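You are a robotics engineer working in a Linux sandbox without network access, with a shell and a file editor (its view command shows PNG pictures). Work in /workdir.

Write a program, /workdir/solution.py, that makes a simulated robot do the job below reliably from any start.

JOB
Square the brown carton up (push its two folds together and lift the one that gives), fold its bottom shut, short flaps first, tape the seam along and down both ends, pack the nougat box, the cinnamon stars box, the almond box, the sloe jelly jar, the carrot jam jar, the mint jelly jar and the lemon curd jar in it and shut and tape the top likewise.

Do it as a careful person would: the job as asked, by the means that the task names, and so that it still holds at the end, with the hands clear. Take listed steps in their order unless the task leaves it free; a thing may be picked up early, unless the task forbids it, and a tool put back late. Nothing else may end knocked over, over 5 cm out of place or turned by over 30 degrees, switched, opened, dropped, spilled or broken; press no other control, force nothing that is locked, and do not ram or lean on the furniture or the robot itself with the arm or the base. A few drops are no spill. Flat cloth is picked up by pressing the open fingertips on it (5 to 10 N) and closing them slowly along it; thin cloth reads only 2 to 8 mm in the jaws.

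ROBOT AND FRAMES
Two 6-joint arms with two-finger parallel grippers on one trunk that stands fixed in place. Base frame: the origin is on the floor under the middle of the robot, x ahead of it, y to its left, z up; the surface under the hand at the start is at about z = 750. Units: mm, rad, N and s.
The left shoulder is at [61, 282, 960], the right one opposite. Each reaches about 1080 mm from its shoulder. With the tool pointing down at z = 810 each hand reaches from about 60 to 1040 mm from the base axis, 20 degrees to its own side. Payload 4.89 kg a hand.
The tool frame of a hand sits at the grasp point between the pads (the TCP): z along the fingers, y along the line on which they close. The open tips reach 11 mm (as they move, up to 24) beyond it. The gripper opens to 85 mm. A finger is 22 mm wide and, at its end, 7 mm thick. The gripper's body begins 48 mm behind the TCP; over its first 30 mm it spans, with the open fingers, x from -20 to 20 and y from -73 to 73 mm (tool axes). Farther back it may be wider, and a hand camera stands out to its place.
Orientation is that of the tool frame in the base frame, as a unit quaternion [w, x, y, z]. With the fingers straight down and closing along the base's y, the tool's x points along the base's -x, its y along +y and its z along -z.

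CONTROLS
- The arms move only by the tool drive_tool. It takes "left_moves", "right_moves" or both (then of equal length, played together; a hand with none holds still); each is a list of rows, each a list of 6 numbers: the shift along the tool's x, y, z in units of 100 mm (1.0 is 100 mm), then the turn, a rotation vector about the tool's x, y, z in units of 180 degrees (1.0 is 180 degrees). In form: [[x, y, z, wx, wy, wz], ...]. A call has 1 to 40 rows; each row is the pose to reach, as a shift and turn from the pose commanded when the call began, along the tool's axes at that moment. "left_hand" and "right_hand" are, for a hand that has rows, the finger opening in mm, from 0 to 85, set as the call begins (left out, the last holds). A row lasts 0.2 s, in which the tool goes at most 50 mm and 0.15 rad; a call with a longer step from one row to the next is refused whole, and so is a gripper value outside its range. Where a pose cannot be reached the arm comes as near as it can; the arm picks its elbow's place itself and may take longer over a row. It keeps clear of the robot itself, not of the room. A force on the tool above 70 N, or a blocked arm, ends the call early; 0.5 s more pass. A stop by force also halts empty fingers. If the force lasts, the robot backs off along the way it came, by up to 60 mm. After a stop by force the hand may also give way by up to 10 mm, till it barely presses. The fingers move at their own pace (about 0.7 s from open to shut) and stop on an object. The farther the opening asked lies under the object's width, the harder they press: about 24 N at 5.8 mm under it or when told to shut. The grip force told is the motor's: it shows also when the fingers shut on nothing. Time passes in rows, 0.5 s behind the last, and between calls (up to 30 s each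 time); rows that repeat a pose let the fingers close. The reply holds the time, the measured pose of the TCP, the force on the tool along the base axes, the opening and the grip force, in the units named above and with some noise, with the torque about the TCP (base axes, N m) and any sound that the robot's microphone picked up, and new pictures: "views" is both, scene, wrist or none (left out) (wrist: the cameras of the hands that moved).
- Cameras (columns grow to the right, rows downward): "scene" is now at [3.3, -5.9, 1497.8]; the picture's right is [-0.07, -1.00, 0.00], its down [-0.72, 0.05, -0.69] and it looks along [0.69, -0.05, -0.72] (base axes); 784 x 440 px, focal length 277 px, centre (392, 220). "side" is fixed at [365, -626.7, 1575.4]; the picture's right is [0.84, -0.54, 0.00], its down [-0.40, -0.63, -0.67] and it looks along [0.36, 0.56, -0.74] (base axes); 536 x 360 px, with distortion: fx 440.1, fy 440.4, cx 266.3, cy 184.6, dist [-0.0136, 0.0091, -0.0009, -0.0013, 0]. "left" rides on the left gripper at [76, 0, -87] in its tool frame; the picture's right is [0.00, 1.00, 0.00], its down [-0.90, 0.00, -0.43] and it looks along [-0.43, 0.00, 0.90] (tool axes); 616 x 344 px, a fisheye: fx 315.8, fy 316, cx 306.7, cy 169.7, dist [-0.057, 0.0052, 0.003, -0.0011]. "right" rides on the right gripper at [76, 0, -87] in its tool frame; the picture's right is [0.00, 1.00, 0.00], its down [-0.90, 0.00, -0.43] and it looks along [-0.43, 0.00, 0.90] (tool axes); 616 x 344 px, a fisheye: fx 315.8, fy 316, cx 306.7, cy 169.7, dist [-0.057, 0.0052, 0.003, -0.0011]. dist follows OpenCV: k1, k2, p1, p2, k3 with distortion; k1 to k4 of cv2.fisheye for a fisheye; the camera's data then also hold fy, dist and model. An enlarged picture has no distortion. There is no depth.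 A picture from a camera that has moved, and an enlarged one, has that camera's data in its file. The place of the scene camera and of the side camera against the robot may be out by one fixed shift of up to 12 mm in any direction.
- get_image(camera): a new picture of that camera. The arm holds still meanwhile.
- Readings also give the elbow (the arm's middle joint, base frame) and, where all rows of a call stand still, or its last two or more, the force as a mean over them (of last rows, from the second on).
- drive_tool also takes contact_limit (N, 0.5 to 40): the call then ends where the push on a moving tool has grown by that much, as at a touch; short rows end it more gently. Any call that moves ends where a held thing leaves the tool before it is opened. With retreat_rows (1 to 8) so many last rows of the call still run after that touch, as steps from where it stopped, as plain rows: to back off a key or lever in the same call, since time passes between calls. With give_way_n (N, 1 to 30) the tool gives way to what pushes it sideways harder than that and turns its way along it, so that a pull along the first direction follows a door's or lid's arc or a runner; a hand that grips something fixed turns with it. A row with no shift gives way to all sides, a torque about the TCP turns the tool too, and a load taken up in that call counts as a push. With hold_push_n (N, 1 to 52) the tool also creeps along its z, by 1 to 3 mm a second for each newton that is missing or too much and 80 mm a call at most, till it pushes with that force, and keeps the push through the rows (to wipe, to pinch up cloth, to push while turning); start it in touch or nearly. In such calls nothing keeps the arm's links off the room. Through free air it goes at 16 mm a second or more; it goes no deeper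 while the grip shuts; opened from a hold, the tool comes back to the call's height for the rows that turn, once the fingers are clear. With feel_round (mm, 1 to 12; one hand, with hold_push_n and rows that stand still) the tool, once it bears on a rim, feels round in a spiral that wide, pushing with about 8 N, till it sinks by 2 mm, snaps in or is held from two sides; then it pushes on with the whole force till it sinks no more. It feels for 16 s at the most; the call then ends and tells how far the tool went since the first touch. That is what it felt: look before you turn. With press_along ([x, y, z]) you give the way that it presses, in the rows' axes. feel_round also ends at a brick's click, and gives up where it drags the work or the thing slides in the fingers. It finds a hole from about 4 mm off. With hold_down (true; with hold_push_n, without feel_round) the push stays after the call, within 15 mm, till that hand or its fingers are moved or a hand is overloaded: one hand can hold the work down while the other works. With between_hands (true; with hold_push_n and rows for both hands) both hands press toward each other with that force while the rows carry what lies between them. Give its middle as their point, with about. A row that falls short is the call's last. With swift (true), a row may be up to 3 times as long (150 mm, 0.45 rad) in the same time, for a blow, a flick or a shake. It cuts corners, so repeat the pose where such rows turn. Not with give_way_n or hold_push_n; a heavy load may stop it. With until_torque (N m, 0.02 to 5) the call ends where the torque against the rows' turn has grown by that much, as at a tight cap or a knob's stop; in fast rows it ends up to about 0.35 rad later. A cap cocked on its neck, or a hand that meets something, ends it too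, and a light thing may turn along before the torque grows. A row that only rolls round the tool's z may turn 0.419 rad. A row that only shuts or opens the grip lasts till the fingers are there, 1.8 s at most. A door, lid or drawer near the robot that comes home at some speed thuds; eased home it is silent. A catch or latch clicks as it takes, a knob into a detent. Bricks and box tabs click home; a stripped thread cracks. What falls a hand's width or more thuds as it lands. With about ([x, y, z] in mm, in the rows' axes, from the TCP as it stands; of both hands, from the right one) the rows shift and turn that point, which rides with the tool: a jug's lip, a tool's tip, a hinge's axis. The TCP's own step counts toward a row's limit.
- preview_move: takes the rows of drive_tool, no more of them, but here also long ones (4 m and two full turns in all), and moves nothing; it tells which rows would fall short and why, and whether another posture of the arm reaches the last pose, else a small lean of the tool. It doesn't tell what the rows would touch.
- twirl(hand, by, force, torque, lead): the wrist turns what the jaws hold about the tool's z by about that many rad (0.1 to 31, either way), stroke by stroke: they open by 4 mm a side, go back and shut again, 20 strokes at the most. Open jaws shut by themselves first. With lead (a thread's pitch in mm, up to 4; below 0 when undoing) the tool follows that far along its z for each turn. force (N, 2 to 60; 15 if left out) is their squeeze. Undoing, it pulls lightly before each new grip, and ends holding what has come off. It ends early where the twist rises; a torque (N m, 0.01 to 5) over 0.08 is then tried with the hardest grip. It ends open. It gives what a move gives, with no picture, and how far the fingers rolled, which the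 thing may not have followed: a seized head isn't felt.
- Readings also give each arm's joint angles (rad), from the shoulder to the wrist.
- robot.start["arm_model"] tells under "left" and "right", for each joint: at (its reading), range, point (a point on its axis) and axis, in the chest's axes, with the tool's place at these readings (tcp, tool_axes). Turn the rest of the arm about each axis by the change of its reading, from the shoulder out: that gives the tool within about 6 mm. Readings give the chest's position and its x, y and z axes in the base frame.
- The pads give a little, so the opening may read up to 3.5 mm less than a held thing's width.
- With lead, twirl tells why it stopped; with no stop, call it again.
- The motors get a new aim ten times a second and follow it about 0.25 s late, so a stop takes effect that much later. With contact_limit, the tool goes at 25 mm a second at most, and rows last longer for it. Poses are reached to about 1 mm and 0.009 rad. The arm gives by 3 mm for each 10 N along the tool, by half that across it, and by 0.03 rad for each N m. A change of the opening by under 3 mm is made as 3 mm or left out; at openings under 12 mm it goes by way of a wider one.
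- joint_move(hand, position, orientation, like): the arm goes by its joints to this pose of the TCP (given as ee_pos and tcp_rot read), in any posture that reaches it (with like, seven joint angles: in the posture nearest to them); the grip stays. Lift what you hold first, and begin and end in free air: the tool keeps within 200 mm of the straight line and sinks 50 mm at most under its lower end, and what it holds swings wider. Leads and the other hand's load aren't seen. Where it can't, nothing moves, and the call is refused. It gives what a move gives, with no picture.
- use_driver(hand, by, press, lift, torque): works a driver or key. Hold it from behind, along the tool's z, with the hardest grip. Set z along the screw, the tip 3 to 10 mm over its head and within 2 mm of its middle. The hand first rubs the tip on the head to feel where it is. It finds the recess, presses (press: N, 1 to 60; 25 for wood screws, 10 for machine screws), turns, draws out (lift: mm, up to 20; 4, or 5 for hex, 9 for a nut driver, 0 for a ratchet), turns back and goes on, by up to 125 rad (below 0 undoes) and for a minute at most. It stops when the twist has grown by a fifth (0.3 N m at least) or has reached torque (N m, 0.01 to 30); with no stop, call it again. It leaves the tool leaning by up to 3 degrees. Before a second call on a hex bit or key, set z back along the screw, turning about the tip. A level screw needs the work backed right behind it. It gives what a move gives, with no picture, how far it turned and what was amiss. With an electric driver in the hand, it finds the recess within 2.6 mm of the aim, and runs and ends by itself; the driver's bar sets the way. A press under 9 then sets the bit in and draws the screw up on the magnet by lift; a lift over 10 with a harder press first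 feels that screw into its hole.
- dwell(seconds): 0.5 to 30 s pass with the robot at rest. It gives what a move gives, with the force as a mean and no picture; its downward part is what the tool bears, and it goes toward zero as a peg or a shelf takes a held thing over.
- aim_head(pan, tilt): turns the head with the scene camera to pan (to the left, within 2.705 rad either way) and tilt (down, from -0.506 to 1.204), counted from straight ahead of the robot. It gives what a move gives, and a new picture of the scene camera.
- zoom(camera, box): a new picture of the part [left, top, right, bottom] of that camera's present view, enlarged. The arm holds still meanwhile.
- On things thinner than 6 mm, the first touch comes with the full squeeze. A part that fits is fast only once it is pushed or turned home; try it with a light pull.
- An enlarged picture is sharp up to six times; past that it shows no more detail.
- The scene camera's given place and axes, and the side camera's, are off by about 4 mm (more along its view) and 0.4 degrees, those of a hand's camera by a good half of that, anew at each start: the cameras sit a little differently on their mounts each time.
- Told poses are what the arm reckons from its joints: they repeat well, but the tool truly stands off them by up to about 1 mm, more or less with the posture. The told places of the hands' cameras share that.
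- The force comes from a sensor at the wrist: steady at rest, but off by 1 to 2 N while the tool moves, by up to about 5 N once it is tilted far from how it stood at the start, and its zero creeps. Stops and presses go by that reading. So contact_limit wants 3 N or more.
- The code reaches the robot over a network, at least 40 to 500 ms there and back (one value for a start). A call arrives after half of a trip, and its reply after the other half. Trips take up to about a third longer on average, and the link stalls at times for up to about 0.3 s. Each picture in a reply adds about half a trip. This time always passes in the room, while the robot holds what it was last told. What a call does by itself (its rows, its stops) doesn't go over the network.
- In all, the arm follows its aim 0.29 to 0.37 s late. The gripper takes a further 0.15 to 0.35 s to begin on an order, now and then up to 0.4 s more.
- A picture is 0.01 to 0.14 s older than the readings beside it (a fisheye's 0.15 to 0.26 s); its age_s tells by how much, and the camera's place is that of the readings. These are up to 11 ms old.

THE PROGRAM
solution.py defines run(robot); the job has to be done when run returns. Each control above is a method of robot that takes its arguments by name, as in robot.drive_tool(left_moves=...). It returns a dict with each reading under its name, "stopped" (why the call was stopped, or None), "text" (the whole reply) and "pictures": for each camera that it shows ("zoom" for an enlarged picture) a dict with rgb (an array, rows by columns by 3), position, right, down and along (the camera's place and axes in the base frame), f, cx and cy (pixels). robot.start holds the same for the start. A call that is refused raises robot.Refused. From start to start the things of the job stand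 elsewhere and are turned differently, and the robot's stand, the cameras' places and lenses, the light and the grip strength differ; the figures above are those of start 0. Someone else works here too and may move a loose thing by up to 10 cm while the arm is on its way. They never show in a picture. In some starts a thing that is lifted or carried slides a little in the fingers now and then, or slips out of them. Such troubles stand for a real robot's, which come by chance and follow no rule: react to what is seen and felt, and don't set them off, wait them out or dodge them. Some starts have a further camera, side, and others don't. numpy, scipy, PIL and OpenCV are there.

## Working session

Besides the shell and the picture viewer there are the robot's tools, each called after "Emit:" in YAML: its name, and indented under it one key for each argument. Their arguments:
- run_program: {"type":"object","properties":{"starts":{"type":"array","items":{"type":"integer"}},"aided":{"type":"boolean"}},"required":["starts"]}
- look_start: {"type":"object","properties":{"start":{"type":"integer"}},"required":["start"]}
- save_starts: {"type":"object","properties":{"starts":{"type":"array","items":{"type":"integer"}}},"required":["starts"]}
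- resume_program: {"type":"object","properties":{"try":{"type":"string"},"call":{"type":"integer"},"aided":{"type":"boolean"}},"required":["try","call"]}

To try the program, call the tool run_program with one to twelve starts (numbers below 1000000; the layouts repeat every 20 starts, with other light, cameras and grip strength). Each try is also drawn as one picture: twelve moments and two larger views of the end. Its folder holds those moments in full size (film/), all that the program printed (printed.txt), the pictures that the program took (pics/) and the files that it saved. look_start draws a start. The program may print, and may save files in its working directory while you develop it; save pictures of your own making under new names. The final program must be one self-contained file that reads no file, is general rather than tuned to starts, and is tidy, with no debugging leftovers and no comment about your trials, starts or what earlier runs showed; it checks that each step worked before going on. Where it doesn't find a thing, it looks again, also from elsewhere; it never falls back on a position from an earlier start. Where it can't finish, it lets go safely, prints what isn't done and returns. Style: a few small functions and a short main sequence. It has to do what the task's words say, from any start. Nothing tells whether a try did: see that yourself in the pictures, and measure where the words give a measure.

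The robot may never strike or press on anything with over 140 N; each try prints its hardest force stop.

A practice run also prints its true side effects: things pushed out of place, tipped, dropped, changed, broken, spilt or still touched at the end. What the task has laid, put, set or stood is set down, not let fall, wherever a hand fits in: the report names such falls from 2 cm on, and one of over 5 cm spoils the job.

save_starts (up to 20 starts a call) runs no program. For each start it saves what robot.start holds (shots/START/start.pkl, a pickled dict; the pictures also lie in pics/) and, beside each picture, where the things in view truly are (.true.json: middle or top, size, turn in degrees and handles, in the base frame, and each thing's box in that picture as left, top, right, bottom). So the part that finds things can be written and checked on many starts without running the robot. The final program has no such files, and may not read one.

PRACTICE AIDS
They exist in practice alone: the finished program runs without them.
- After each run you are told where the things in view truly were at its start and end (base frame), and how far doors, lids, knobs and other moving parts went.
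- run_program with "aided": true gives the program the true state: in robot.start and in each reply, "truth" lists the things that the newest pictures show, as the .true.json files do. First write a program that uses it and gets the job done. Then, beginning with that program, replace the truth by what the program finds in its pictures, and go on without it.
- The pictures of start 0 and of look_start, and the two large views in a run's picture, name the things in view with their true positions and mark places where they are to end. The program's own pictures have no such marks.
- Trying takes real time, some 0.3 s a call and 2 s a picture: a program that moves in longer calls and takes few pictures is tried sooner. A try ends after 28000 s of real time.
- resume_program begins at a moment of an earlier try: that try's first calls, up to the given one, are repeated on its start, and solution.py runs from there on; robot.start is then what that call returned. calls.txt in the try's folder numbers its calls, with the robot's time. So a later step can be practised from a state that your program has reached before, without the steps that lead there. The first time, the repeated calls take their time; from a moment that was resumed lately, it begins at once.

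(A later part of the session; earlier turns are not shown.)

```bash
cd /workdir; cat n/eyes.py; cat n/shut.py; cat n/pack.py
```

```text
# ---------------------------------------------------------------- finding things

# How far the right, far, left and near upper flaps stand folded.
OPEN, SPREAD, CREASED, SHUT = (0, 0, 0, 0), (-35, 0, -35, 0), (45, 88, 50, 88), (90, 90, 90, 90)
# States of the carton: posture, the walls' angle, flaps.
FLAT, TUBE, STANDING = ('lying', 2, OPEN), ('lying', 35, OPEN), ('bottom up', 90, OPEN)


class Eyes:
    """The cameras, and where they last saw the carton and the loose things."""

    def __init__(self, arms):
        self.arms, self.robot = arms, arms.robot
        self.head = View(self.robot.start['pictures']['scene'])
        self.correction, self.offset = np.eye(4), {hand: np.zeros(3) for hand in HANDS}
        self.carton, self.state, self.angle = shift(600, 0, BOARD), FLAT, 0
        self.things, self.home = {}, None

    def scene(self, half=190):
        """An enlarged picture round the carton, that many mm up and down from it."""
        middle, (height, width) = self.carton[:3, 3] + [0, 0, 90], self.head.edges.shape[:2]
        centre = self.head.pixels(middle)
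        corner = half * self.head.camera['f'] / norm(middle - self.head.eye) * (width / height + 1j)
        box = [int(np.clip(part, 0, most)) for pixel in (centre - corner, centre + corner)
               for part, most in ((pixel.real, width), (pixel.imag, height))]
        return View(self.robot.zoom(camera='scene', box=box)['pictures']['zoom'], self.correction)

    def hand(self, hand):
        self.arms.settle(hand)
        picture = self.robot.get_image(camera=hand)['pictures'][hand]
        return View(picture, shift(*self.arms.pose(hand)[:3, :3] @ self.offset[hand]))

    def top(self):
        """The middle of the face that is to be shut, x along its seam."""
        return self.carton @ shift(z=100 if self.state[0] == 'upright' else 171)

    def flaps(self, *folds):
        return [(self.state[0], 90, fold) for fold in folds]

    def find_carton(self, *states):
        """Find the carton; true if it is in the first of the states, and not in one of the others."""
        for half, within, turns in ((190, 60, range(-14, 15, 7)), (330, 240, range(-42, 43, 7))):
            view, place = self.scene(half), (*self.carton[:3, 3], yaw_of(self.carton))
            fits = [fit_carton(view, posture, (*place, angle, *folds), within, turns) for posture, angle, folds in states]
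            best = np.argmax([score + 0.02 * (k == 0) for k, (_, score) in enumerate(fits)])
            values, score = fits[best]
            if score > 0.22:
                self.carton, self.state, self.angle = shift(*values[:3]) @ turn('z', values[3]), states[best], values[4]
                return best == 0
        raise Failed('the carton was not found')

    def seek(self, name, view):
        """Find a thing on the board in this view; failing that, in the views of a sweep."""
        spots = grid(self.home[:3, 3], 540, 4)
        spots = spots[abs(spots[:, 0] - self.home[0, 3]) < 215]
        for other in self.things.keys() - {name}:
            spots = spots[norm(spots[:, :2] - self.things[other][:2, 3], axis=1) > 55]
        for view in chain([view], self.sweep()):
            found = find_top(view, name, spots[norm(spots - view.eye, axis=1) < 400] if view.fisheye else spots)
            if found is not None:
                self.things[name] = found
                return
        raise Failed(f'the {name} was not found')

    def sweep(self):
        self.arms.park(*HANDS)
        yield self.scene(330)
        for x, tilt in ((660, 0), (500, 0), (660, -35)):
            self.arms.move(*(shift(x, 280 * SIDE[hand], 1060) @ turn('y', tilt) @ DOWN for hand in HANDS))
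            yield from map(self.hand, HANDS)

    def confirm(self, name, hand):
        """Look at a thing from close by; true if it still is where it was seen."""
        view = self.hand(hand)
        seen = refit_top(view, name, self.things[name])
        if seen is None:
            self.seek(name, view)
        else:
            self.things[name] = seen
        return seen is not None


def survey(arms, eyes):
    """Find the flat carton and all the loose things."""
    arms.park(*HANDS)
    eyes.find_carton(FLAT)
    view, eyes.things, eyes.home = eyes.scene(330), {}, eyes.carton
    for name in (GUN, *JARS, *BOXES):
        eyes.seek(name, view)
    eyes.things.update(name_jars(view, [eyes.things[name] for name in JARS]))


def calibrate(arms, eyes):
    """Each hand looks at a round thing from opposite sides, which shows where its camera and the thing truly are.
    The scene camera is then set by those two things."""
    survey(arms, eyes)
    names = {'left': min(JARS, key=lambda name: apart(eyes.things[name], shift(450, 450, BOARD))), 'right': GUN}
    before, looks = [eyes.things[name] for name in names.values()], {hand: [] for hand in HANDS}
    for heading in (-90, 90):
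        over = [shift(*top[:3, 3]) @ turn('z', heading * SIDE[hand]) @ DOWN @ shift(z=-110) for hand, top in zip(HANDS, before)]
        arms.move(*([shift(z=60) @ pose, pose] if heading < 0 else unwound(arms.aim[hand], pose) for hand, pose in zip(HANDS, over)),
                  grip={'left': 65, 'right': 65})
        for hand, top in zip(HANDS, before):
            seen = refit_top(eyes.hand(hand), names[hand], top, 27, 7)
            require(seen is not None, f'the {names[hand]} has been moved')
            looks[hand].append((seen[:3, 3], arms.pose(hand)[:3, :3]))
    arms.park(*HANDS)
    view = eyes.scene(330)
    after = [refit_top(view, name, eyes.things[name]) for name in names.values()]
    require(all(a is not None and apart(a, b) < 3 for a, b in zip(after, before)), 'a thing has been moved')
    true = [np.r_[(looks[hand][0][0] + looks[hand][1][0])[:2] / 2, top[2, 3]] for hand, top in zip(HANDS, before)]
    for hand, place in zip(HANDS, true):
        eyes.offset[hand] = np.mean([(place - seen) @ axes for seen, axes in looks[hand]], axis=0)
    eyes.correction = camera_error(view, [top[:3, 3] for top in after], true)


# ---------------------------------------------------------------- folding and taping

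def fold_short_flaps(arms, top):
    """Fold both short flaps; the open right hand ends holding the two down."""
    def on_flap(angle, radius, gap):
        return radius * sin(angle) - gap * cos(angle), radius * cos(angle) + gap * sin(angle)

    def far(angle, radius, gap=0):
        inward, up = on_flap(angle, radius, 2 + gap)
        across = np.interp(angle, [30, 70], [0, -33])
        return top @ shift(64.5 - inward, across, up - 4.5) @ turn('x', 8) @ turn('z', 90) @ DOWN @ tip(85)

    def near(angle, radius, gap=0):
        inward, up = on_flap(angle, radius, 2 + gap + 11 * abs(cos(angle + 35)))
        return top @ shift(inward - 107, 5, up - 6) @ turn('y', -35) @ DOWN @ tip()

    angles = (0, 15, 30, 45, 58, 70, 82, 92, 99, 99)
    arms.move([near(0, 110, 20), near(0, 75, 20), near(0, 50, 20), near(0, 48, 8)]
              + [near(min(98, 1.12 * a), 48) for a in angles],
              [far(0, 110, 22), far(0, 80, 22), far(0, 58, 22), far(0, 58, 8)]
              + [far(a, np.interp(a, [45, 90], [58, 64])) for a in angles], grip={'left': 0, 'right': 85})
    arms.move([top @ shift(-95, 5, 98) @ turn('y', -35) @ DOWN @ tip(), from_side('left', top, 150, 100)])


def from_side(hand, top, out, up, lean=45):
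    """A shut hand leaning in over a long side, its tips that far out from the seam and up from the top."""
    side = SIDE[hand]
    return top @ shift(0, out * side, up) @ turn('x', -lean * side) @ turn('z', -90 * side) @ DOWN @ tip()


def fold_long_flaps(arms, top):
    """Crease the long flaps one after the other; let go, they keep the short ones down."""
    arc = ((145, 95), (138, 50), (120, 48), (103, 58), (87, 67), (73, 72), (63, 70), (53, 64), (44, 56), (37, 45),
           (32, 32), (29, 19), (28, 10), (28, 5))
    arms.move([from_side('left', top, *point) for point in (*arc, (28, 0), (28, 0))])
    arms.press_down('left', 20)
    arms.move(right=[arms.moved('right', z=50), arms.moved('right', z=105)])
    arms.move(right=[from_side('right', top, *point) for point in (*arc, (28, 5))], grip={'right': 0})
    arms.move(*([from_side(hand, top, *point) for point in ((45, 30), (70, 55), (110, 110))] for hand in HANDS))


def fold_shut(arms, eyes):
    right, _, left, _ = eyes.state[2]
    held_down, sprung_up = (right, 95, left, 95), (right, 0, left, 0)
    if not eyes.find_carton(*eyes.flaps(sprung_up, CREASED)):
        return
    fold_short_flaps(arms, eyes.top())
    require(eyes.find_carton(*eyes.flaps(held_down, sprung_up)), 'the short flaps did not fold')
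    fold_long_flaps(arms, eyes.top())
    require(eyes.find_carton(*eyes.flaps(CREASED, sprung_up)), 'the long flaps did not fold')


def hold_seam(arms, top):
    """The left hand's two fingertips press both long flaps down near the robot's end."""
    arms.move([top @ shift(-60, 0, up) @ turn('y', -40) @ DOWN @ tip(56) for up in (92, 52, 39, 29, 19, 11, 5, 3, 3)],
              grip={'left': 56})
    arms.press_down('left', 20)


def hold_behind(arms, top):
    """The left hand gets out of the gun's way and holds the carton down behind it."""
    arms.move([top @ shift(-25, 10, 35) @ inv(top) @ arms.aim['left'],
               top @ shift(-55, 105, 45) @ turn('z', -45) @ turn('y', -42) @ DOWN @ tip(),
               from_side('left', top @ shift(70), 71, 39)], grip={'left': 70})
    arms.move([from_side('left', top @ shift(80), 16, up) for up in (25, 17, 11, 7, 3, 2, 2)], grip={'left': 0})
    arms.press_down('left', 22)


# From the middle of the tape roll's upper face to the roller, and from the roller to the hand on the handle.
ROLLER, GUN_GRASP = shift(103.6, -59.6, -24), shift(-194, 33.3, 1) @ turn('y', -45) @ DOWN


def take_gun(arms, eyes):
    for _ in range(4):
        look = eyes.things[GUN] @ shift(-30, -10, 130) @ DOWN
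        arms.move(right=[*unwound(arms.aim['right'], shift(z=70) @ look), look], grip={'right': 44})
        if eyes.confirm(GUN, 'right'):
            break
    grasp = eyes.things[GUN] @ ROLLER @ GUN_GRASP
    arms.move(right=[grasp @ shift(z=-back) for back in (85, 70)])
    arms.close_in('right', grasp, 60)
    arms.grip(right=0)
    require(18 < arms.width('right') < 26, 'the fingers missed the handle of the gun')
    arms.carrying = {'right'}
    arms.move(right=shift(0, -40, 180) @ grasp, step=40)


def put_gun_back(arms, eyes):
    grasp = eyes.things[GUN] @ ROLLER @ GUN_GRASP
    arms.move([arms.moved('left', z=12), arms.moved('left', 0, 60, 70), arms.moved('left', -60, 190, 150)],
              [arms.aim['right'], arms.moved('right', 10, -120, 45), arms.moved('right', 120, -170, 100)])
    arms.move(right=[shift(0, -40, 180) @ grasp] + [shift(z=z) @ grasp for z in (60, 25, 10, 3, 0)])
    arms.carrying = set()
    arms.grip(right=44)
    arms.move(right=[grasp @ shift(z=-40), shift(-40, 0, 170) @ grasp])


def bear_on(arms, pose, normal, depth, give):
    """Press the roller on a face. pose(depth) aims that far behind it; the depth that is right comes back."""
    free = arms.force('right') @ normal
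    for _ in range(5):
        arms.move(right=[pose(depth)] * 2, step=8)
        missing = 6.5 - (arms.force('right') @ normal - free)
        depth += give * missing
        if abs(missing) < 2:
            return depth
    raise Failed('the roller found no hold on the carton')


def roll_tape(arms, top):
    """Roll the tape up the far wall, along the seam and down the near wall, and cut it there.
    True if it was heard to come off the roll from the far wall on."""
    def roller(along, up, lean):
        return top @ shift(along, 0, up) @ turn('y', lean) @ turn('x', 90) @ GUN_GRASP

    def roll(*points):
        arms.move(right=[roller(*point) for point in points])

    ahead, upward = top[:3, 0], top[:3, 2]
    arms.move(right=[shift(y=-90) @ roller(130, 60, 60), roller(140, 10, 85)] + [roller(132, -48, 96)] * 2)
    arms.heard = ''
    far = 121 - bear_on(arms, lambda depth: roller(121 - depth, -48, 96), ahead, 11, 1.5)
    roll(*((far, up, 96) for up in (-37, -26, -15, -5)))
    stuck = 'rip' in arms.heard
    roll((far + 3, 2, 92), (far + 8, 10, 86), (far + 5, 16, 79), (far - 3, 17, 71), *[(far - 12, 17, 62)] * 2)
    up = 12 - bear_on(arms, lambda depth: roller(far - 12, 12 - depth, 62), upward, 5, 0.8)
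    roll(*((along, up, 62) for along in (88, 74, 58, 42, 28)))
    hold_behind(arms, top)
    edge = far - 220
    corner = ((5, -3.5), (-1, -3), (-6, 1), (-12, 4), (-17, 1), (-19, -6), (-18, -14), (-18, -14))
    roll(*zip(np.linspace(16, edge + 14, 8), np.linspace(up, up - 3.5, 8), np.linspace(60, 35, 8)),
         *((edge + a, up + b, 35) for a, b in corner))
    near = edge - 12 + bear_on(arms, lambda depth: roller(edge - 12 + depth, -6, 35), -ahead, 8, 0.9)
    arms.heard = ''
    roll(*((near, -down, 35) for down in (14, 24, 34, 43, 50)), *((near + 1, -50, lean) for lean in (40, 45, 49, 52, 52)))
    if 'snap' not in arms.heard:
        roll(*((near + 3, -50, lean) for lean in (55, 58, 58)))
    roll((near - 12, -50, 52), (near - 30, -40, 52))
    return stuck


def taped(view, top):
    """Whether the tape's deep colour covers the whole seam and runs down the near wall."""
    along = [(x, 0) for x in range(-98, 99, 14)] + [(-109, -14), (-109, -32)]
    points = np.array([[(x, y, z, 1) for y in (-9, 9, -50, 50)] for x, z in along]) @ top.T
    depth = abs(view.tint(points[..., :3]))
    return (depth[:, :2].min(axis=1) - depth[:, 2:].min(axis=1) > 0.25).all()


def tape_shut(arms, eyes):
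    take_gun(arms, eyes)
    try:
        eyes.find_carton(*eyes.flaps(CREASED, SHUT))
        hold_seam(arms, eyes.top())
        stuck = roll_tape(arms, eyes.top())
    finally:
        if arms.carrying:
            put_gun_back(arms, eyes)
    eyes.find_carton(*eyes.flaps(SHUT, CREASED))
    require(stuck and taped(eyes.scene(), eyes.top()), 'the tape does not lie all along the seam and down its ends')


# ---------------------------------------------------------------- turning over and packing

def turn_over(arms, eyes):
    """Both hands take the carton by its long walls and turn it over, a quarter at a time."""
    def hands(frame, lean, gap):
        return [frame @ turn('y', lean) @ shift(y=SIDE[hand] * (76.5 + gap)) @ turn('x', -35 * SIDE[hand])
                @ turn('z', -90 * SIDE[hand]) @ DOWN @ tip(45) @ shift(11) for hand in HANDS]

    def move(*steps, **options):
        arms.move(*zip(*(hands(*step) for step in steps)), **options)

    def squeeze(frame):
        free, gap = arms.force('left')[1] - arms.force('right')[1], -2
        for _ in range(4):
            move((frame, -60, gap), (frame, -60, gap), step=5)
            missing = 11 - (arms.force('left')[1] - arms.force('right')[1] - free) / 2
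            gap -= 0.22 * missing
            if abs(missing) < 5:
                return gap
        raise Failed('the hands found no hold on the carton')

    over, spot = ('upright', 90, OPEN), work_spot(eyes)
    if not eyes.find_carton(('bottom up', 90, SHUT), over):
        return
    move((eyes.carton @ shift(-30, 0, 260), -20, 90), (eyes.carton @ shift(z=125), -60, 40), grip={'left': 45, 'right': 45})
    for start, below, beside in ((eyes.carton, 111, 109), (spot, 109, 60)):
        at = start @ shift(z=below)
        move((at, -60, 20), (at, -60, 10), (at, -60, 10))
        gap = squeeze(at)
        move((shift(z=10) @ at, -60, gap),
             *((blend(start, spot, a / 90) @ shift(z=below * cos(a) + beside * sin(a) + 14), a - 60, gap)
               for a in np.linspace(7.5, 90, 12)), (spot @ shift(z=beside + 8), 30, gap))
        move(*((spot @ shift(z=beside + z), 30, gap) for z in (4, 1, 0, 0)))
        move((spot @ shift(z=beside), 30, 6), (spot @ shift(z=beside + 5), 30, 20))
    move((spot @ shift(z=130), 25, 35), (spot @ shift(z=230), 0, 50))
    eyes.carton = spot
    require(eyes.find_carton(over, ('bottom up', 90, SHUT)), 'the carton did not turn over')


def spread_long_flaps(arms, eyes):
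    """Bend both long flaps outward, out of the hands' way."""
    if not eyes.find_carton(*eyes.flaps(OPEN, SPREAD)):
        return
    arc = [(74.5 + 52 * sin(a) - 2 * cos(a), 52 * cos(a) + 2 * sin(a) - 2) for a in (0, 15, 30, 45, 58, 70, 80, 80)]
    path = [(100, 125), (58, 105), (56, 75), (58, 52), *arc, (112, 40), (100, 70), (110, 130)]
    arms.move(*([from_side(hand, eyes.top(), *point, 10) @ shift(-11) for point in path] for hand in HANDS),
              grip={'left': 0, 'right': 0})
    arms.park(*HANDS)
    require(eyes.find_carton(*eyes.flaps(SPREAD, OPEN)), 'the long flaps did not stay open')


# Places in the carton: x, y and the ways (yaw, tilt) in which the hand fits in there.
BOX_PLACES = ((0, 46, ((90, -12), (-90, 25))), (0, -46, ((-90, -12), (90, 25))), (0, 0, ((90, 8), (-90, 8))))
JAR_PLACES = ((65, -29, ((-36, -26),)), (65, 29, ((36, -26),)), (-65, -29, ((36, 26),)), (-65, 29, ((-36, 26),)))


def place_for(eyes, name):
    """Boxes go across the middle. Jars go in the corners, the farthest jars in the far ones."""
    if name in BOXES:
        return BOX_PLACES[BOXES.index(name)]
    left = sorted(JARS[JARS.index(name):], key=lambda jar: -eyes.things[jar][0, 3])
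    packed = [eyes.things[jar] for jar in JARS[:JARS.index(name)]]
    free = [place for place in JAR_PLACES if all(apart(eyes.carton @ shift(*place[:2], 72), jar) > 28 for jar in packed)]
    return free[left.index(name)]


def room(pose, opening, blocks):
    """How far the hand stays from the nearest block, each given by its top's middle and half its sides."""
    finger = opening / 2 + 10
    corners = ((11, finger, 20), (-11, finger, 20), (14, finger + 18, -30), (-14, finger + 18, -30),
               (14, 73, -80), (-14, 73, -80), (-58, 14, -85), (-58, 14, -126), (89, 17, -81), (101, 17, -106))
    points = pose @ np.array([(x, y * side, z, 1) for x, y, z in corners for side in (1, 0, -1) if side or abs(x) > 14]).T
    return min((np.abs(p[:2].T) - half).clip(p[2:3].T).max(axis=1).min() for top, half in blocks for p in [inv(top) @ points])


def stretch(hand, pose):
    """From the shoulder to the first joint of the wrist."""
    wrist = (pose @ [0, 0, -242, 1])[:3] - [61, 282 * SIDE[hand], 960]
    offset = np.cross(pose[:3, 2], np.cross([0, 0, 1], wrist))
    return norm(wrist - 100 * offset / norm(offset))


def choose_grip(eyes, hand, name, ways):
    """The hand's heading at the thing, and its yaw and tilt in the carton."""
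    thing = eyes.things[name]
    blocks = [(top, (31, 17) if other in BOXES else (25, 25) if other in JARS else (52, 52))
              for other, top in eyes.things.items() if other != name]
    blocks += [(eyes.carton @ shift(z=172), (109, 120)), (eyes.home @ shift(350, 0, 250), (100, 900))]
    headings = range(-150, 151, 15) if name in JARS else [(yaw_of(thing) + a) % 360 - 180 for a in (90, 270)]

    def merit(heading, yaw, tilt):
        pose = shift(*thing[:3, 3]) @ turn('z', heading) @ turn('y', tilt) @ DOWN
        spare = min(room(pose, 66 if name in JARS else 76, blocks), 795 - stretch(hand, shift(z=80) @ pose),
                    2 * (165 - abs(heading)))
        return min(spare, 20) - abs(heading - yaw) / 40 - abs(heading) / 60

    return max(((heading, *way) for heading in headings for way in ways), key=lambda grip: merit(*grip))


def lifted(eyes, grasp):
    """Above the flaps, and still within reach."""
    return shift(min(0, eyes.carton[0, 3] + 150 - grasp[0, 3]), 0, 197) @ grasp


def reach_for(arms, eyes, name, width):
    """Bring a hand over a thing till its camera confirms it. The hand, its grasp and its goal in the carton come back."""
    for _ in range(4):
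        thing, (x, y, ways) = eyes.things[name], place_for(eyes, name)
        hand, other = HANDS if thing[1, 3] > eyes.carton[1, 3] else HANDS[::-1]
        heading, yaw, tilt = choose_grip(eyes, hand, name, ways)
        hold = shift(z=2 if name in JARS else -5) @ turn('y', tilt) @ DOWN
        grasp = shift(*thing[:3, 3]) @ turn('z', heading) @ hold
        arms.park(other)
        arms.move(**{hand: [*unwound(arms.aim[hand], lifted(eyes, grasp)), grasp @ shift(z=-110), grasp @ shift(z=-55)]},
                  grip={hand: width + 15})
        if eyes.confirm(name, hand):
            goal = shift(x, y, thing[2, 3] - BOARD + 8) @ turn('z', yaw) @ hold
            return hand, eyes.things[name] @ inv(thing) @ grasp, goal
        arms.move(**{hand: arms.moved(hand, z=max(0, 1020 - arms.aim[hand][2, 3]))})
    raise Failed(f'the {name} does not stay where it was seen')


def lower_in(arms, hand, goal):
    """Lower a thing into its place by feel. Where it catches, lift it and try a little aside."""
    for aside in ((0, 0), (0, 0), (4, 0), (-4, 0), (0, 4), (0, -4)):
        arms.move(**{hand: [shift(*aside, 76) @ goal] * 2})
        arms.move(**{hand: shift(*aside, -2) @ goal}, contact_limit=5)
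        if arms.pose(hand)[2, 3] < goal[2, 3] + 20:
            return
        arms.move(**{hand: arms.moved(hand, z=15)})
    raise Failed('there is no room in the carton')


def pack(arms, eyes, name):
    width, squeeze = (50, 50) if name in JARS else (62, 3.5)
    hand, grasp, place = reach_for(arms, eyes, name, width)
    arms.close_in(hand, grasp, 42)
    arms.grip(**{hand: width - squeeze})
    require(arms.reply[hand + '_grasp_force'] > 1 and abs(arms.width(hand) - width + 1) < 4, f'the fingers missed the {name}')
    eyes.find_carton(eyes.state)
    arms.carrying = {hand}
    goal, over = eyes.carton @ place, eyes.carton @ shift(*-0.3 * place[:2, 3]) @ place
    high = lifted(eyes, grasp)
    arms.move(**{hand: [shift(z=20) @ grasp, shift(z=80) @ grasp, high, *unwound(high, shift(z=190) @ over), shift(z=90) @ goal]})
    lower_in(arms, hand, goal)
    arms.carrying = set()
    arms.grip(**{hand: width + 7})
    arms.move(**{hand: [arms.moved(hand, z=25), shift(z=150) @ over]})
    eyes.things[name] = goal @ inv(grasp) @ eyes.things[name]
```

```bash
cd /workdir; cat n/see.py; sed -n 1,75p runs/036_start41/log.txt | cut -c1-260
```

```text
# ---------------------------------------------------------------- pictures

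class View:
    """A picture with its camera, and the direction and strength of its edges."""

    def __init__(self, picture, correction=np.eye(4)):
        self.camera = picture
        self.eye = (correction @ [*picture['position'], 1])[:3]
        self.axes = np.array([picture[axis] for axis in ('right', 'down', 'along')]) @ correction[:3, :3].T
        self.logs = np.log(cv2.GaussianBlur(picture['rgb'].astype(np.float32), (0, 0), 0.9) + 12)
        bright = self.logs.mean(axis=2, keepdims=True)
        channels = np.dstack([bright, 1.5 * (self.logs - bright)])
        slope = cv2.Sobel(channels, -1, 1, 0) / 8 + 1j * cv2.Sobel(channels, -1, 0, 1) / 8
        doubled = (slope ** 2).sum(axis=2)
        nearby = cv2.dilate(np.abs(doubled), np.ones((5, 5)))
        doubled /= nearby + 0.04 * np.sqrt(nearby) + 1e-9
        self.edges = np.dstack([doubled.real, doubled.imag]).astype(np.float32)
        self.fisheye = picture.get('model') == 'fisheye'

    def pixels(self, points):
        """Where points are in the picture, as column + 1j * row."""
        camera = self.camera
        x, y, z = np.moveaxis((points - self.eye) @ self.axes.T, -1, 0)
        scale = 1 / np.maximum(z, 1)
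        if self.fisheye:
            off_axis = np.hypot(x, y) + 1e-9
            angle = np.arctan2(off_axis, z).clip(max=1.5)
            scale = angle * np.polyval([*camera['dist'][::-1], 1], angle ** 2) / off_axis
        return camera['cx'] + camera['f'] * x * scale + 1j * (camera['cy'] + camera.get('fy', camera['f']) * y * scale)

    def read(self, image, pixels):
        rows = np.pad(pixels.ravel(), (0, -pixels.size % 1024)).reshape(-1, 1024)
        values = cv2.remap(image, rows.real.astype(np.float32), rows.imag.astype(np.float32), cv2.INTER_LINEAR)
        return values.reshape(-1, image.shape[2])[:pixels.size].reshape(*pixels.shape, -1)

    def tint(self, points):
        """How much redder (real part) and bluer (imaginary part) than green the points look."""
        return self.read(self.logs, self.pixels(points)) @ [1, -1 - 1j, 1j]

    def coloured(self, points, colour):
        hue, leeway, palest, deepest = colour
        tint = self.tint(points) * np.exp(-1j * np.radians(hue))
        return (abs(np.angle(tint, deg=True)) < leeway) & (abs(tint) > palest) & (abs(tint) < deepest)

    def agreement(self, points, ways, blur):
        """How plainly an edge runs through each point along its way; blur in mm."""
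        pixels = self.pixels(points)
        way = (self.pixels(points + ways) - pixels) ** 2
        sigma = max(0.5, blur * self.camera['f'] / norm(points.reshape(-1, 3)[0] - self.eye))
        edges = self.read(cv2.GaussianBlur(self.edges, (0, 0), sigma), pixels)
        return -(edges[..., 0] * way.real + edges[..., 1] * way.imag) / (np.abs(way) + 1e-12)

    def frames(self, points):
        pixels, (height, width) = self.pixels(points), self.edges.shape[:2]
        return (abs(pixels.real / width - 0.5) < 0.49) & (abs(pixels.imag / height - 0.5) < 0.49)

    def shows(self, points, panels):
        """Which points are in the picture and behind none of the panels."""
        u, v = panels[:, 1] - panels[:, 0], panels[:, -1] - panels[:, 0]
        to_panel = np.linalg.pinv(np.stack([u, v, np.cross(u, v)], axis=1))
        start, sight = (points - panels[:, :1]) @ to_panel, (self.eye - points) @ to_panel
        part = -start[..., 2] / (sight[..., 2] + 1e-15)
        hit = (start + part[..., None] * sight)[..., :2]
        hidden = ((part > 0.006) & (np.abs(hit - 0.5).max(axis=-1) < 0.5)).any(axis=0)
        return ~hidden & self.frames(points)


def dots(panels):
    """Points along the borders of panels, and the border's direction at each."""
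    sides = np.roll(panels, -1, axis=-2) - panels
    count = 32 // panels.shape[-2]
    points = panels[..., None, :] + sides[..., None, :] * (np.arange(count)[:, None] + 0.5) / count
    ways = np.broadcast_to(sides[..., None, :] / 50, points.shape)
    return points.reshape(len(panels), -1, 3), ways.reshape(len(panels), -1, 3)


def fit(view, shape, guesses, spread, blur=5):
    """The values near the guesses for which shape's outline lies best on the picture's edges, and how well."""
    random = np.random.default_rng(0)
    best, spread = np.atleast_2d(guesses).astype(float), np.array(spread, float)
    for stage in range(10):
        tries = best[np.arange(len(best) + 400) % len(best)]
        mixed = (tries - random.permutation(tries)) * 0.7 * (stage > 0)
        tries[len(best):] += (mixed + spread * random.uniform(-1, 1, tries.shape))[len(best):]
        panels = shape(tries)
        points, ways = dots(panels)
        shown = view.shows(points[0], panels[0])
        if shown.mean() < 0.3:
            return best[0], 0
        scores = view.agreement(points[:, shown], ways[:, shown], blur).mean(axis=1)
        best, spread, blur = tries[np.argsort(-scores)[:20]], spread * 0.65, blur * 0.78
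    return best[0], scores.max()


def placed(values, local):
    """local moved and turned by each row of values: x, y, z and yaw come first there."""
    x, y, z, yaw = values.T[:4, :, None, None]
    ground = (local[..., 0] + 1j * local[..., 1]) * np.exp(1j * np.radians(yaw)) + x + 1j * y
    return np.stack([ground.real, ground.imag, local[..., 2] + z + 0 * ground.real], axis=-1)


def ring(radius):
    angles = np.arange(16) * 22.5
    return 1.01 * radius * np.c_[cos(angles), sin(angles), 0 * angles]


def oblong(length, width):
    corners = np.array([(-1, -1, 0), (1, -1, 0), (1, 1, 0), (-1, 1, 0), (-1, -1, 0)]) * [length / 2, width / 2, 0]
    return np.concatenate([np.linspace(a, b, 4, endpoint=False) for a, b in zip(corners, corners[1:])])


def carton_panels(values, posture):
    """Walls and flaps. values: x, y, z under the middle, yaw, the walls' angle, and how far the right,
    far, left and near upper flaps are folded. posture: 'lying', 'bottom up' or 'upright'."""
    short = 72.5 * np.exp(1j * np.radians(values[:, 4:5]))
    start = np.array([-105, 105, 105, -105]) + np.array([-1, -1, 1, 1]) * short
    end = np.roll(start, -1, axis=1)
    out = -1j * (end - start) / abs(end - start)
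    a, b, hinge = start + 2.8 * out, end + 2.8 * out, np.array([48, 44, 48, 44]) + 0 * out.real
    ground, up = [np.stack([a, b, b, a], -1)], [np.stack([-hinge, -hinge, hinge, hinge], -1)]
    a, b = a + 2j * out, b - 2j * out
    for sign, fold in ((1, values[:, 5:9]), (-1, 0))[:1 if posture == 'upright' else 2]:
        reach, rim = -75.5 * sin(fold) * out, hinge + 2 * abs(sin(fold))
        ground.append(np.stack([a, b, b + reach, a + reach], -1))
        up.append(sign * np.stack([rim, rim] + [rim + 75.5 * cos(fold)] * 2, -1))
    ground, up = np.hstack(ground), np.hstack(up)
    if posture == 'lying':
        return placed(values, np.stack([-up, -ground.real, ground.imag + short.imag[..., None] + 3], -1))
    return placed(values, np.stack([ground.real, ground.imag, up + (50 if posture == 'upright' else 121.5)], -1))


def grid(middle, radius, step):
    steps = np.arange(-radius, radius + 1, step)
    x, y = (a.ravel() for a in np.meshgrid(steps, steps))
    return (np.c_[x, y, 0 * x] + middle)[np.hypot(x, y) <= radius]


# Colours: hue, its leeway, least and most depth.
RED, BLUE, WHITE, GOLD = (-12, 16, 0.6, 3), (127, 30, 0.3, 3), (-65, 30, 0, 0.4), (-75, 11, 0.7, 1.3)
CARD = (-67, 14, 0.25, 0.95)
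FILLINGS = dict(zip(JARS, ((10, 50, 0.1, 0.6), (-55, 11, 0.8, 3), (-125, 25, 0.45, 3), (-88, 9, 0.7, 3))))
BOX, LID, HANDLE = oblong(62, 34), ring(22.3), np.array([-125, -26.3, -10])
# The tops of the loose things: outlines, points inside, their colour, height, and headings to try.
TOPS = {**{name: ([BOX], np.r_[0.78 * BOX, 0.35 * BOX], colour, 60, range(0, 180, 12))
           for name, colour in zip(BOXES, (RED, BLUE, WHITE))},
        **{name: ([LID], 0.7 * LID, GOLD, 64, [0]) for name in JARS},
        GUN: ([ring(55), ring(38), oblong(132, 21) + HANDLE], np.r_[ring(28), oblong(100, 6) + HANDLE], RED, 53,
              range(0, 360, 3))}


def fit_top(view, name, guesses, depth=0):
    """The pose of a thing's top, or None if its outline is not there."""
    shape = partial(placed, local=np.array(TOPS[name][0]))
    values, score = fit(view, shape, guesses, [3, 3, depth, 4 * (name not in JARS)], 2.5)
    enough = 0.35 if TOPS[name][2] is WHITE else 0.32 if view.fisheye else 0.25
    return shift(*values[:3]) @ turn('z', values[3]) if score > enough else None


def refit_top(view, name, pose, within=12, depth=0):
    """A top close to where it was seen before; its colour may be lost in a glare."""
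    spots = np.r_[pose[None, :3, 3], grid(pose[:3, 3], within, 3)]
    seen = fit_top(view, name, np.c_[spots, [yaw_of(pose)] * len(spots)], depth)
    return seen if seen is not None and apart(seen, pose) < within + depth + 4 else None


def find_top(view, name, spots):
    """A top above any of the spots on the board."""
    _, inside, colour, height, headings = TOPS[name]
    spots = spots + [0, 0, height]
    spots = spots[view.frames(spots) & (view.coloured(spots[:, None] + ring(10)[::4], colour).sum(axis=1) > 2)]
    if not len(spots):
        return None
    guesses = np.c_[np.repeat(spots, len(headings), axis=0), np.tile(headings, len(spots))]
    share = view.coloured(placed(guesses, inside[None]), colour).mean(axis=(1, 2))
    return fit_top(view, name, guesses[share > share.max() - 0.1]) if share.max() > 0.7 else None


def name_jars(view, lids):
    """Tell the jars apart by what shows through the glass."""
    glass = np.array([(-24 * cos(a), 24 * sin(a), z) for a in range(-70, 71, 10) for z in range(-56, -21, 4)])
    shares = [[view.coloured(lid[:3, 3] + glass, FILLINGS[name]).mean() for lid in lids] for name in JARS]
    return {name: lids[k] for name, k in zip(JARS, linear_sum_assignment(np.sqrt(shares), maximize=True)[1])}


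def fit_carton(view, posture, guess, within, turns):
    """The values of carton_panels near a guess, and how well they fit."""
    shape = partial(carton_panels, posture=posture)
    guesses = np.array([(*spot, guess[3] + a, *guess[4:]) for spot in grid(guess[:3], within, 10) for a in turns])
    brown = view.coloured(shape(guesses).mean(axis=2), CARD).mean(axis=1)
    values, _ = fit(view, shape, np.r_[[guess], guesses[np.argsort(-brown)[:3000]]], [7, 7, 0, 4, 8, 0, 0, 0, 0])
    return fit(view, shape, values, [2, 2, 0, 1, 1.5] + [3 * (posture != 'lying')] * 4, 2)


def camera_error(view, seen, true):
    """The turn and shift of a camera by which its lines of sight to two seen points meet the true ones."""
    twist = turn('z', np.angle(complex(*(true[1] - true[0])[:2]) / complex(*(seen[1] - seen[0])[:2]), deg=True))
    eye, *seen = (twist[:3, :3] @ point for point in (view.eye, *seen))
    across = [np.eye(3) - np.outer(point - eye, point - eye) / norm(point - eye) ** 2 for point in seen]
    return shift(*np.linalg.solve(sum(across), sum(a @ (t - s) for a, t, s in zip(across, true, seen)))) @ twist
== set the cameras #0 t0 w0
  #1 t3 L9 [539.9 359.7 1130.4] F[0.3 -0.3 -0.1] w85.2 g0.0 R9 [539.6 -320.1 1130.5] F[0.3 0.2 -0.3] w85.2 g0.1 
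   carton True lying (0, 0, 0, 0) [716.3 10.3 -0.2 2.8] err [11.3 -4.2 -0.2 0.8] q14/34 | 
   top tape g scene q55 [754.3 -248.5 815.0] err [8.5 -5.6 y-0.8]
   top sloe j scene q47 [613.2 311.5 826.0] err [9.2 -4.5 mint ]
   top carrot scene q42 [770.2 262.1 826.0] err [10.2 -4.9 lemon]
   top mint j scene q40 [893.2 351.9 826.0] err [12.2 -4.1 carro]
   top lemon  scene q40 [890.5 236.8 826.0] err [11.5 -4.2 sloe ]
   top nougat scene q49 [719.4 -379.9 822.0] err [6.4 -3.9 y-2.7]
   top cinnam scene q46 [653.4 -385.0 822.0] err [6.4 -5.0 y-1.7]
   top almond scene q45 [878.7 -387.2 822.0] err [9.7 -7.2 y-0.5]
  #5 t10 L8 [613.9 311.6 935.9] F[-0.1 -0.5 0.4] w65.3 g0.0 R8 [754.6 -248.0 924.7] F[0.0 -0.4 -0.1] w65.3 g0.1 
   top mint j wrist q47 [604.6 314.6 821.6] err [0.6 -1.4 mint ]
   top tape g wrist q56 [744.8 -240.9 811.0] err [-1.1 2.0 y0.9]
  #10 t18 L22 [613.5 311.7 935.9] F[-0.2 -0.4 -0.1] w65.3 g0.1 R22 [754.6 -248.3 924.9] F[-0.2 0.1 0.2] w65.3 g0.0 
   top mint j wrist q50 [603.4 312.4 828.0] err [-0.6 -3.6 mint ]
   top tape g wrist q52 [743.5 -244.8 812.0] err [-2.4 -1.9 y0.2]
  #15 t25 L21 [540.5 359.6 1129.6] F[0.2 -0.3 0.1] w65.3 g0.1 R21 [540.0 -320.5 1129.7] F[-0.1 0.0 0.0] w65.3 g0.0 
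   top mint j scene q47 [613.2 311.5 826.0] err [9.2 -4.5 mint ]
   top tape g scene q54 [754.2 -248.4 815.0] err [8.3 -5.5 y-0.7]
   offsets left [-1.1 -0.6 -1.2] right [1.9 0.7 -3.5] -5.3 4.1 -4.3 yaw 0.00
== find the things #16 t25 w216
   carton True lying (0, 0, 0, 0) [707.0 14.2 -0.5 1.8] err [2.0 -0.3 -0.5 -0.2] q31 | 
   top tape g scene q53 [744.8 -243.0 815.0] err [-1.1 -0.1 y-0.8]
   top sloe j scene q48 [603.5 313.3 826.0] err [-0.5 -2.7 mint ]
   top carrot scene q45 [759.4 264.6 826.0] err [-0.6 -2.4 lemon]
   top mint j scene q41 [881.9 353.9 826.0] err [0.9 -2.1 carro]
   top lemon  scene q40 [879.4 239.2 826.0] err [0.4 -1.8 sloe ]
   top nougat scene q49 [709.6 -373.2 822.0] err [-3.4 2.8 y-5.0]
   top cinnam scene q43 [644.1 -378.7 822.0] err [-2.9 1.3 y-0.9]
   top almond scene q44 [868.2 -380.8 822.0] err [-0.8 -0.8 y-0.2]
== square the carton up #18 t25 w235
  #19 t31 L7 [688.4 197.4 900.4] F[0.2 0.5 1.2] w0.0 g31.3 R7 [684.9 -177.9 898.4] F[0.1 -0.1 0.3] w0.0 g31.1 
   carton True lying (0, 0, 0, 0) [707.1 13.7 -0.4 2.0] err [2.1 -0.8 -0.4 0.0] q31/10 | 
  #21 t35 L11 [689.6 192.9 790.5] F[-0.8 29.6 5.0] w0.0 g30.8 R11 [686.5 -174.8 788.3] F[-1.4 -30.0 2.2] w0.0 g30.2 
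  #22 t40 L25 [689.6 169.3 787.2] F[-0.2 1.9 0.4] w0.0 g31.4 R25 [690.6 -172.3 921.8] F[-0.3 -1.5 3.0] w0.0 g30.7 ['stops so far: 1, the hardest at 78 N', 'stopped in row 21 (right hand): the force on the tool passed its limit at 78 N (the readings are from af
Trouble: stopped in row 21 (right hand): the force on the tool passed its limit at 78 N (the readings are from after the stop); the commanded pose is now the measured one
  #23 t41 L3 [690.5 167.1 786.5] F[-0.2 3.9 0.1] w10.1 g0.2 R3 [690.4 -173.4 922.9] F[-0.6 -5.1 3.2] w10.1 g0.0 ['stops so far: 1, the hardest at 78 N']
  #24 t42 L1 [690.1 174.4 811.8] F[0.1 21.1 -9.5] w10.1 g0.7 R1 [691.8 -163.7 949.9] F[-0.6 -22.1 10.3] w10.1 g0.1 ['stops so far: 1, the hardest at 78 N']
  #25 t45 L11 [541.0 358.6 1128.9] F[0.2 -0.2 0.2] w10.1 g0.0 R11 [539.3 -320.0 1130.9] F[-0.1 0.1 -0.5] w10.1 g0.0 ['stops so far: 1, the hardest at 78 N']
  #26 t47 L7 [688.8 194.5 899.8] F[-0.1 0.6 1.0] w0.0 g33.1 R7 [684.6 -178.2 898.7] F[-0.6 -0.1 0.3] w0.0 g33.4 ['stops so far: 1, the hardest at 78 N']
   carton True lying (0, 0, 0, 0) [663.0 -1.4 3.8 10.2] err [3.1 -0.4 -0.2 -0.8] q34/18 | 
  #28 t50 L2 [631.4 178.0 900.2] F[0.3 0.3 0.5] w0.0 g32.4 R2 [655.8 -195.5 898.6] F[0.4 0.3 0.2] w0.0 g32.8 ['stops so far: 1, the hardest at 78 N']
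   carton True lying (0, 0, 0, 0) [663.2 -1.4 3.8 10.0] err [3.3 -0.3 -0.2 -1.0] q33/26 | 
  #30 t54 L11 [632.0 173.7 789.7] F[-1.8 35.4 5.2] w0.0 g30.9 R11 [656.3 -191.3 790.6] F[0.7 -34.1 5.8] w0.0 g30.8 ['stops so far: 1, the hardest at 78 N']
  #31 t60 L25 [634.8 135.2 798.8] F[-0.7 2.4 -1.6] w0.0 g32.6 R25 [649.2 -94.4 931.2] F[0.1 -5.6 3.1] w0.0 g30.7 ['stops so far: 1, the hardest at 78 N']
  #32 t62 R8 [658.0 -234.8 868.8] F[-0.4 -0.1 1.4] w0.0 g32.7 ['stops so far: 1, the hardest at 78 N']
  #33 t64 L3 [613.7 165.3 888.7] F[-0.5 -0.8 -0.3] w0.0 g32.9 R3 [638.2 -255.3 949.2] F[-0.1 -0.8 0.6] w0.0 g32.5 ['stops so far: 1, the hardest at 78 N']
   carton True lying (0, 0, 0, 0) [666.0 -47.7 2.6 36.7] err [2.1 -0.8 -0.4 -1.2] q36/16 | 
== stand it bottom up #34 t64 w743
   carton True lying (0, 0, 0, 0) [666.1 -47.6 2.6 36.8] err [2.2 -0.7 -0.4 -1.1] q35/10 | 
  #36 t72 L23 [559.1 49.5 813.3] F[-1.4 -1.0 2.6] w37.9 g0.0 R23 [566.8 -147.5 800.3] F[1.2 -4.8 -1.0] w37.9 g0.1 ['stops so far: 1, the hardest at 78 N']
  #37 t74 L3 [559.0 49.4 813.2] F[-1.1 -0.9 2.6] w3.6 g36.1 R3 [568.0 -147.8 800.1] F[1.4 -5.0 -0.8] w3.6 g35.8 ['stops so far: 1, the hardest at 78 N']
  #38 t83 L40 [629.9 105.5 999.0] F[2.0 3.3 -0.2] w3.6 g36.4 R40 [612.5 -107.3 1000.2] F[-0.6 -1.9 6.5] w3.6 g36.4 ['stops so far: 1, the hardest at 78 N']
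  #39 t84 L4 [630.4 105.9 997.9] F[2.1 1.3 -2.2] w3.6 g36.1 R4 [612.7 -107.4 999.7] F[-0.4 -1.4 3.0] w3.6 g36.0 ['stops so far: 1, the hardest at 78 N', "stopped in row 2 (right hand): the force on the tool changed by as much as was asked; the commanded pose n
  #40 t86 R3 [612.8 -107.4 999.7] F[-0.5 -0.2 2.0] w43.9 g0.1 ['stops so far: 1, the hardest at 78 N']
  #41 t92 L25 [550.0 3.1 999.2] F[-0.5 -1.4 -1.8] w3.6 g36.3 R25 [717.3 -189.5 1070.8] F[0.2 -0.4 -1.0] w43.9 g0.0 ['stops so far: 1, the hardest at 78 N']
  #42 t94 L3 [550.2 2.9 999.2] F[0.2 -1.9 -1.2] w50.4 g0.1 ['stops so far: 1, the hardest at 78 N']
  #43 t95 L4 [530.5 113.0 1078.3] F[-0.3 -2.2 -1.9] w50.4 g0.0 ['stops so far: 1, the hardest at 78 N']
   carton True bottom up (0, 0, 0, 0) [650.5 10.1 7.8 80.7] err [-2.2 -0.3 -0.2 0.3] q32/11 | 
== fold the bottom shut #44 t95 w1015
   carton True bottom up (0, 0, 0, 0) [650.3 9.4 8.0 80.2] err [-2.4 -1.1 0.0 -0.2] q32/25 | 
  #46 t104 L27 [577.9 3.8 950.5] F[-0.9 -1.2 1.5] w0.0 g30.7 R27 [656.3 -24.4 933.8] F[0.9 1.0 5.3] w85.7 g0.5 ['stops so far: 1, the hardest at 78 N']
  #47 t108 L14 [626.4 174.3 1050.2] F[-0.7 -2.3 -1.1] w0.0 g30.0 ['stops so far: 1, the hardest at 78 N']
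   carton True bottom up (0, 95, 0, 95) [651.9 -8.5 -6.1 92.2] err [-1.7 -1.8 -0.1 -0.3] q32/31 | rb98 lb97
  #49 t114 L17 [656.6 36.2 956.4] F[-1.0 0.3 11.5] w0.0 g30.4 ['stops so far: 1, the hardest at 78 N']
  #50 t115 L2 [656.6 36.2 956.2] F[-0.3 1.4 17.8] w0.0 g31.2 ['stops so far: 1, the hardest at 78 N']
  #51 t117 R4 [656.2 -24.6 1035.9] F[-0.3 -0.5 -0.5] w85.2 g0.1 ['stops so far: 1, the hardest at 78 N']
  #52 t122 R19 [647.7 -51.5 958.0] F[2.0 1.4 6.1] w0.0 g30.7 ['stops so far: 1, the hardest at 78 N']
  #53 t123 L4 [664.4 118.0 1060.4] F[-0.1 -1.6 -1.2] w0.0 g30.8 R4 [639.2 -134.5 1059.8] F[1.0 -1.8 -1.3] w0.0 g31.2 ['stops so far: 1, the hardest at 78 N']
   carton True bottom up (45, 88, 50, 88) [651.4 -6.0 -5.0 89.6] err [-2.0 -1.2 0.0 -0.5] q38/26 | rb87 Kb50 lb87 fb45
== tape the bottom #54 t123 w1267
  #55 t129 R13 [715.6 -254.2 945.7] F[0.0 0.1 0.1] w43.7 g0.0 ['stops so far: 1, the hardest at 78 N']
   top tape g wrist q59 [744.7 -243.3 815.0] err [-2.2 -0.4 y0.2]
  #58 t132 R7 [606.2 -277.2 841.8] F[1.2 -3.3 0.7] w43.7 g0.0 ['stops so far: 1, the hardest at 78 N']
```

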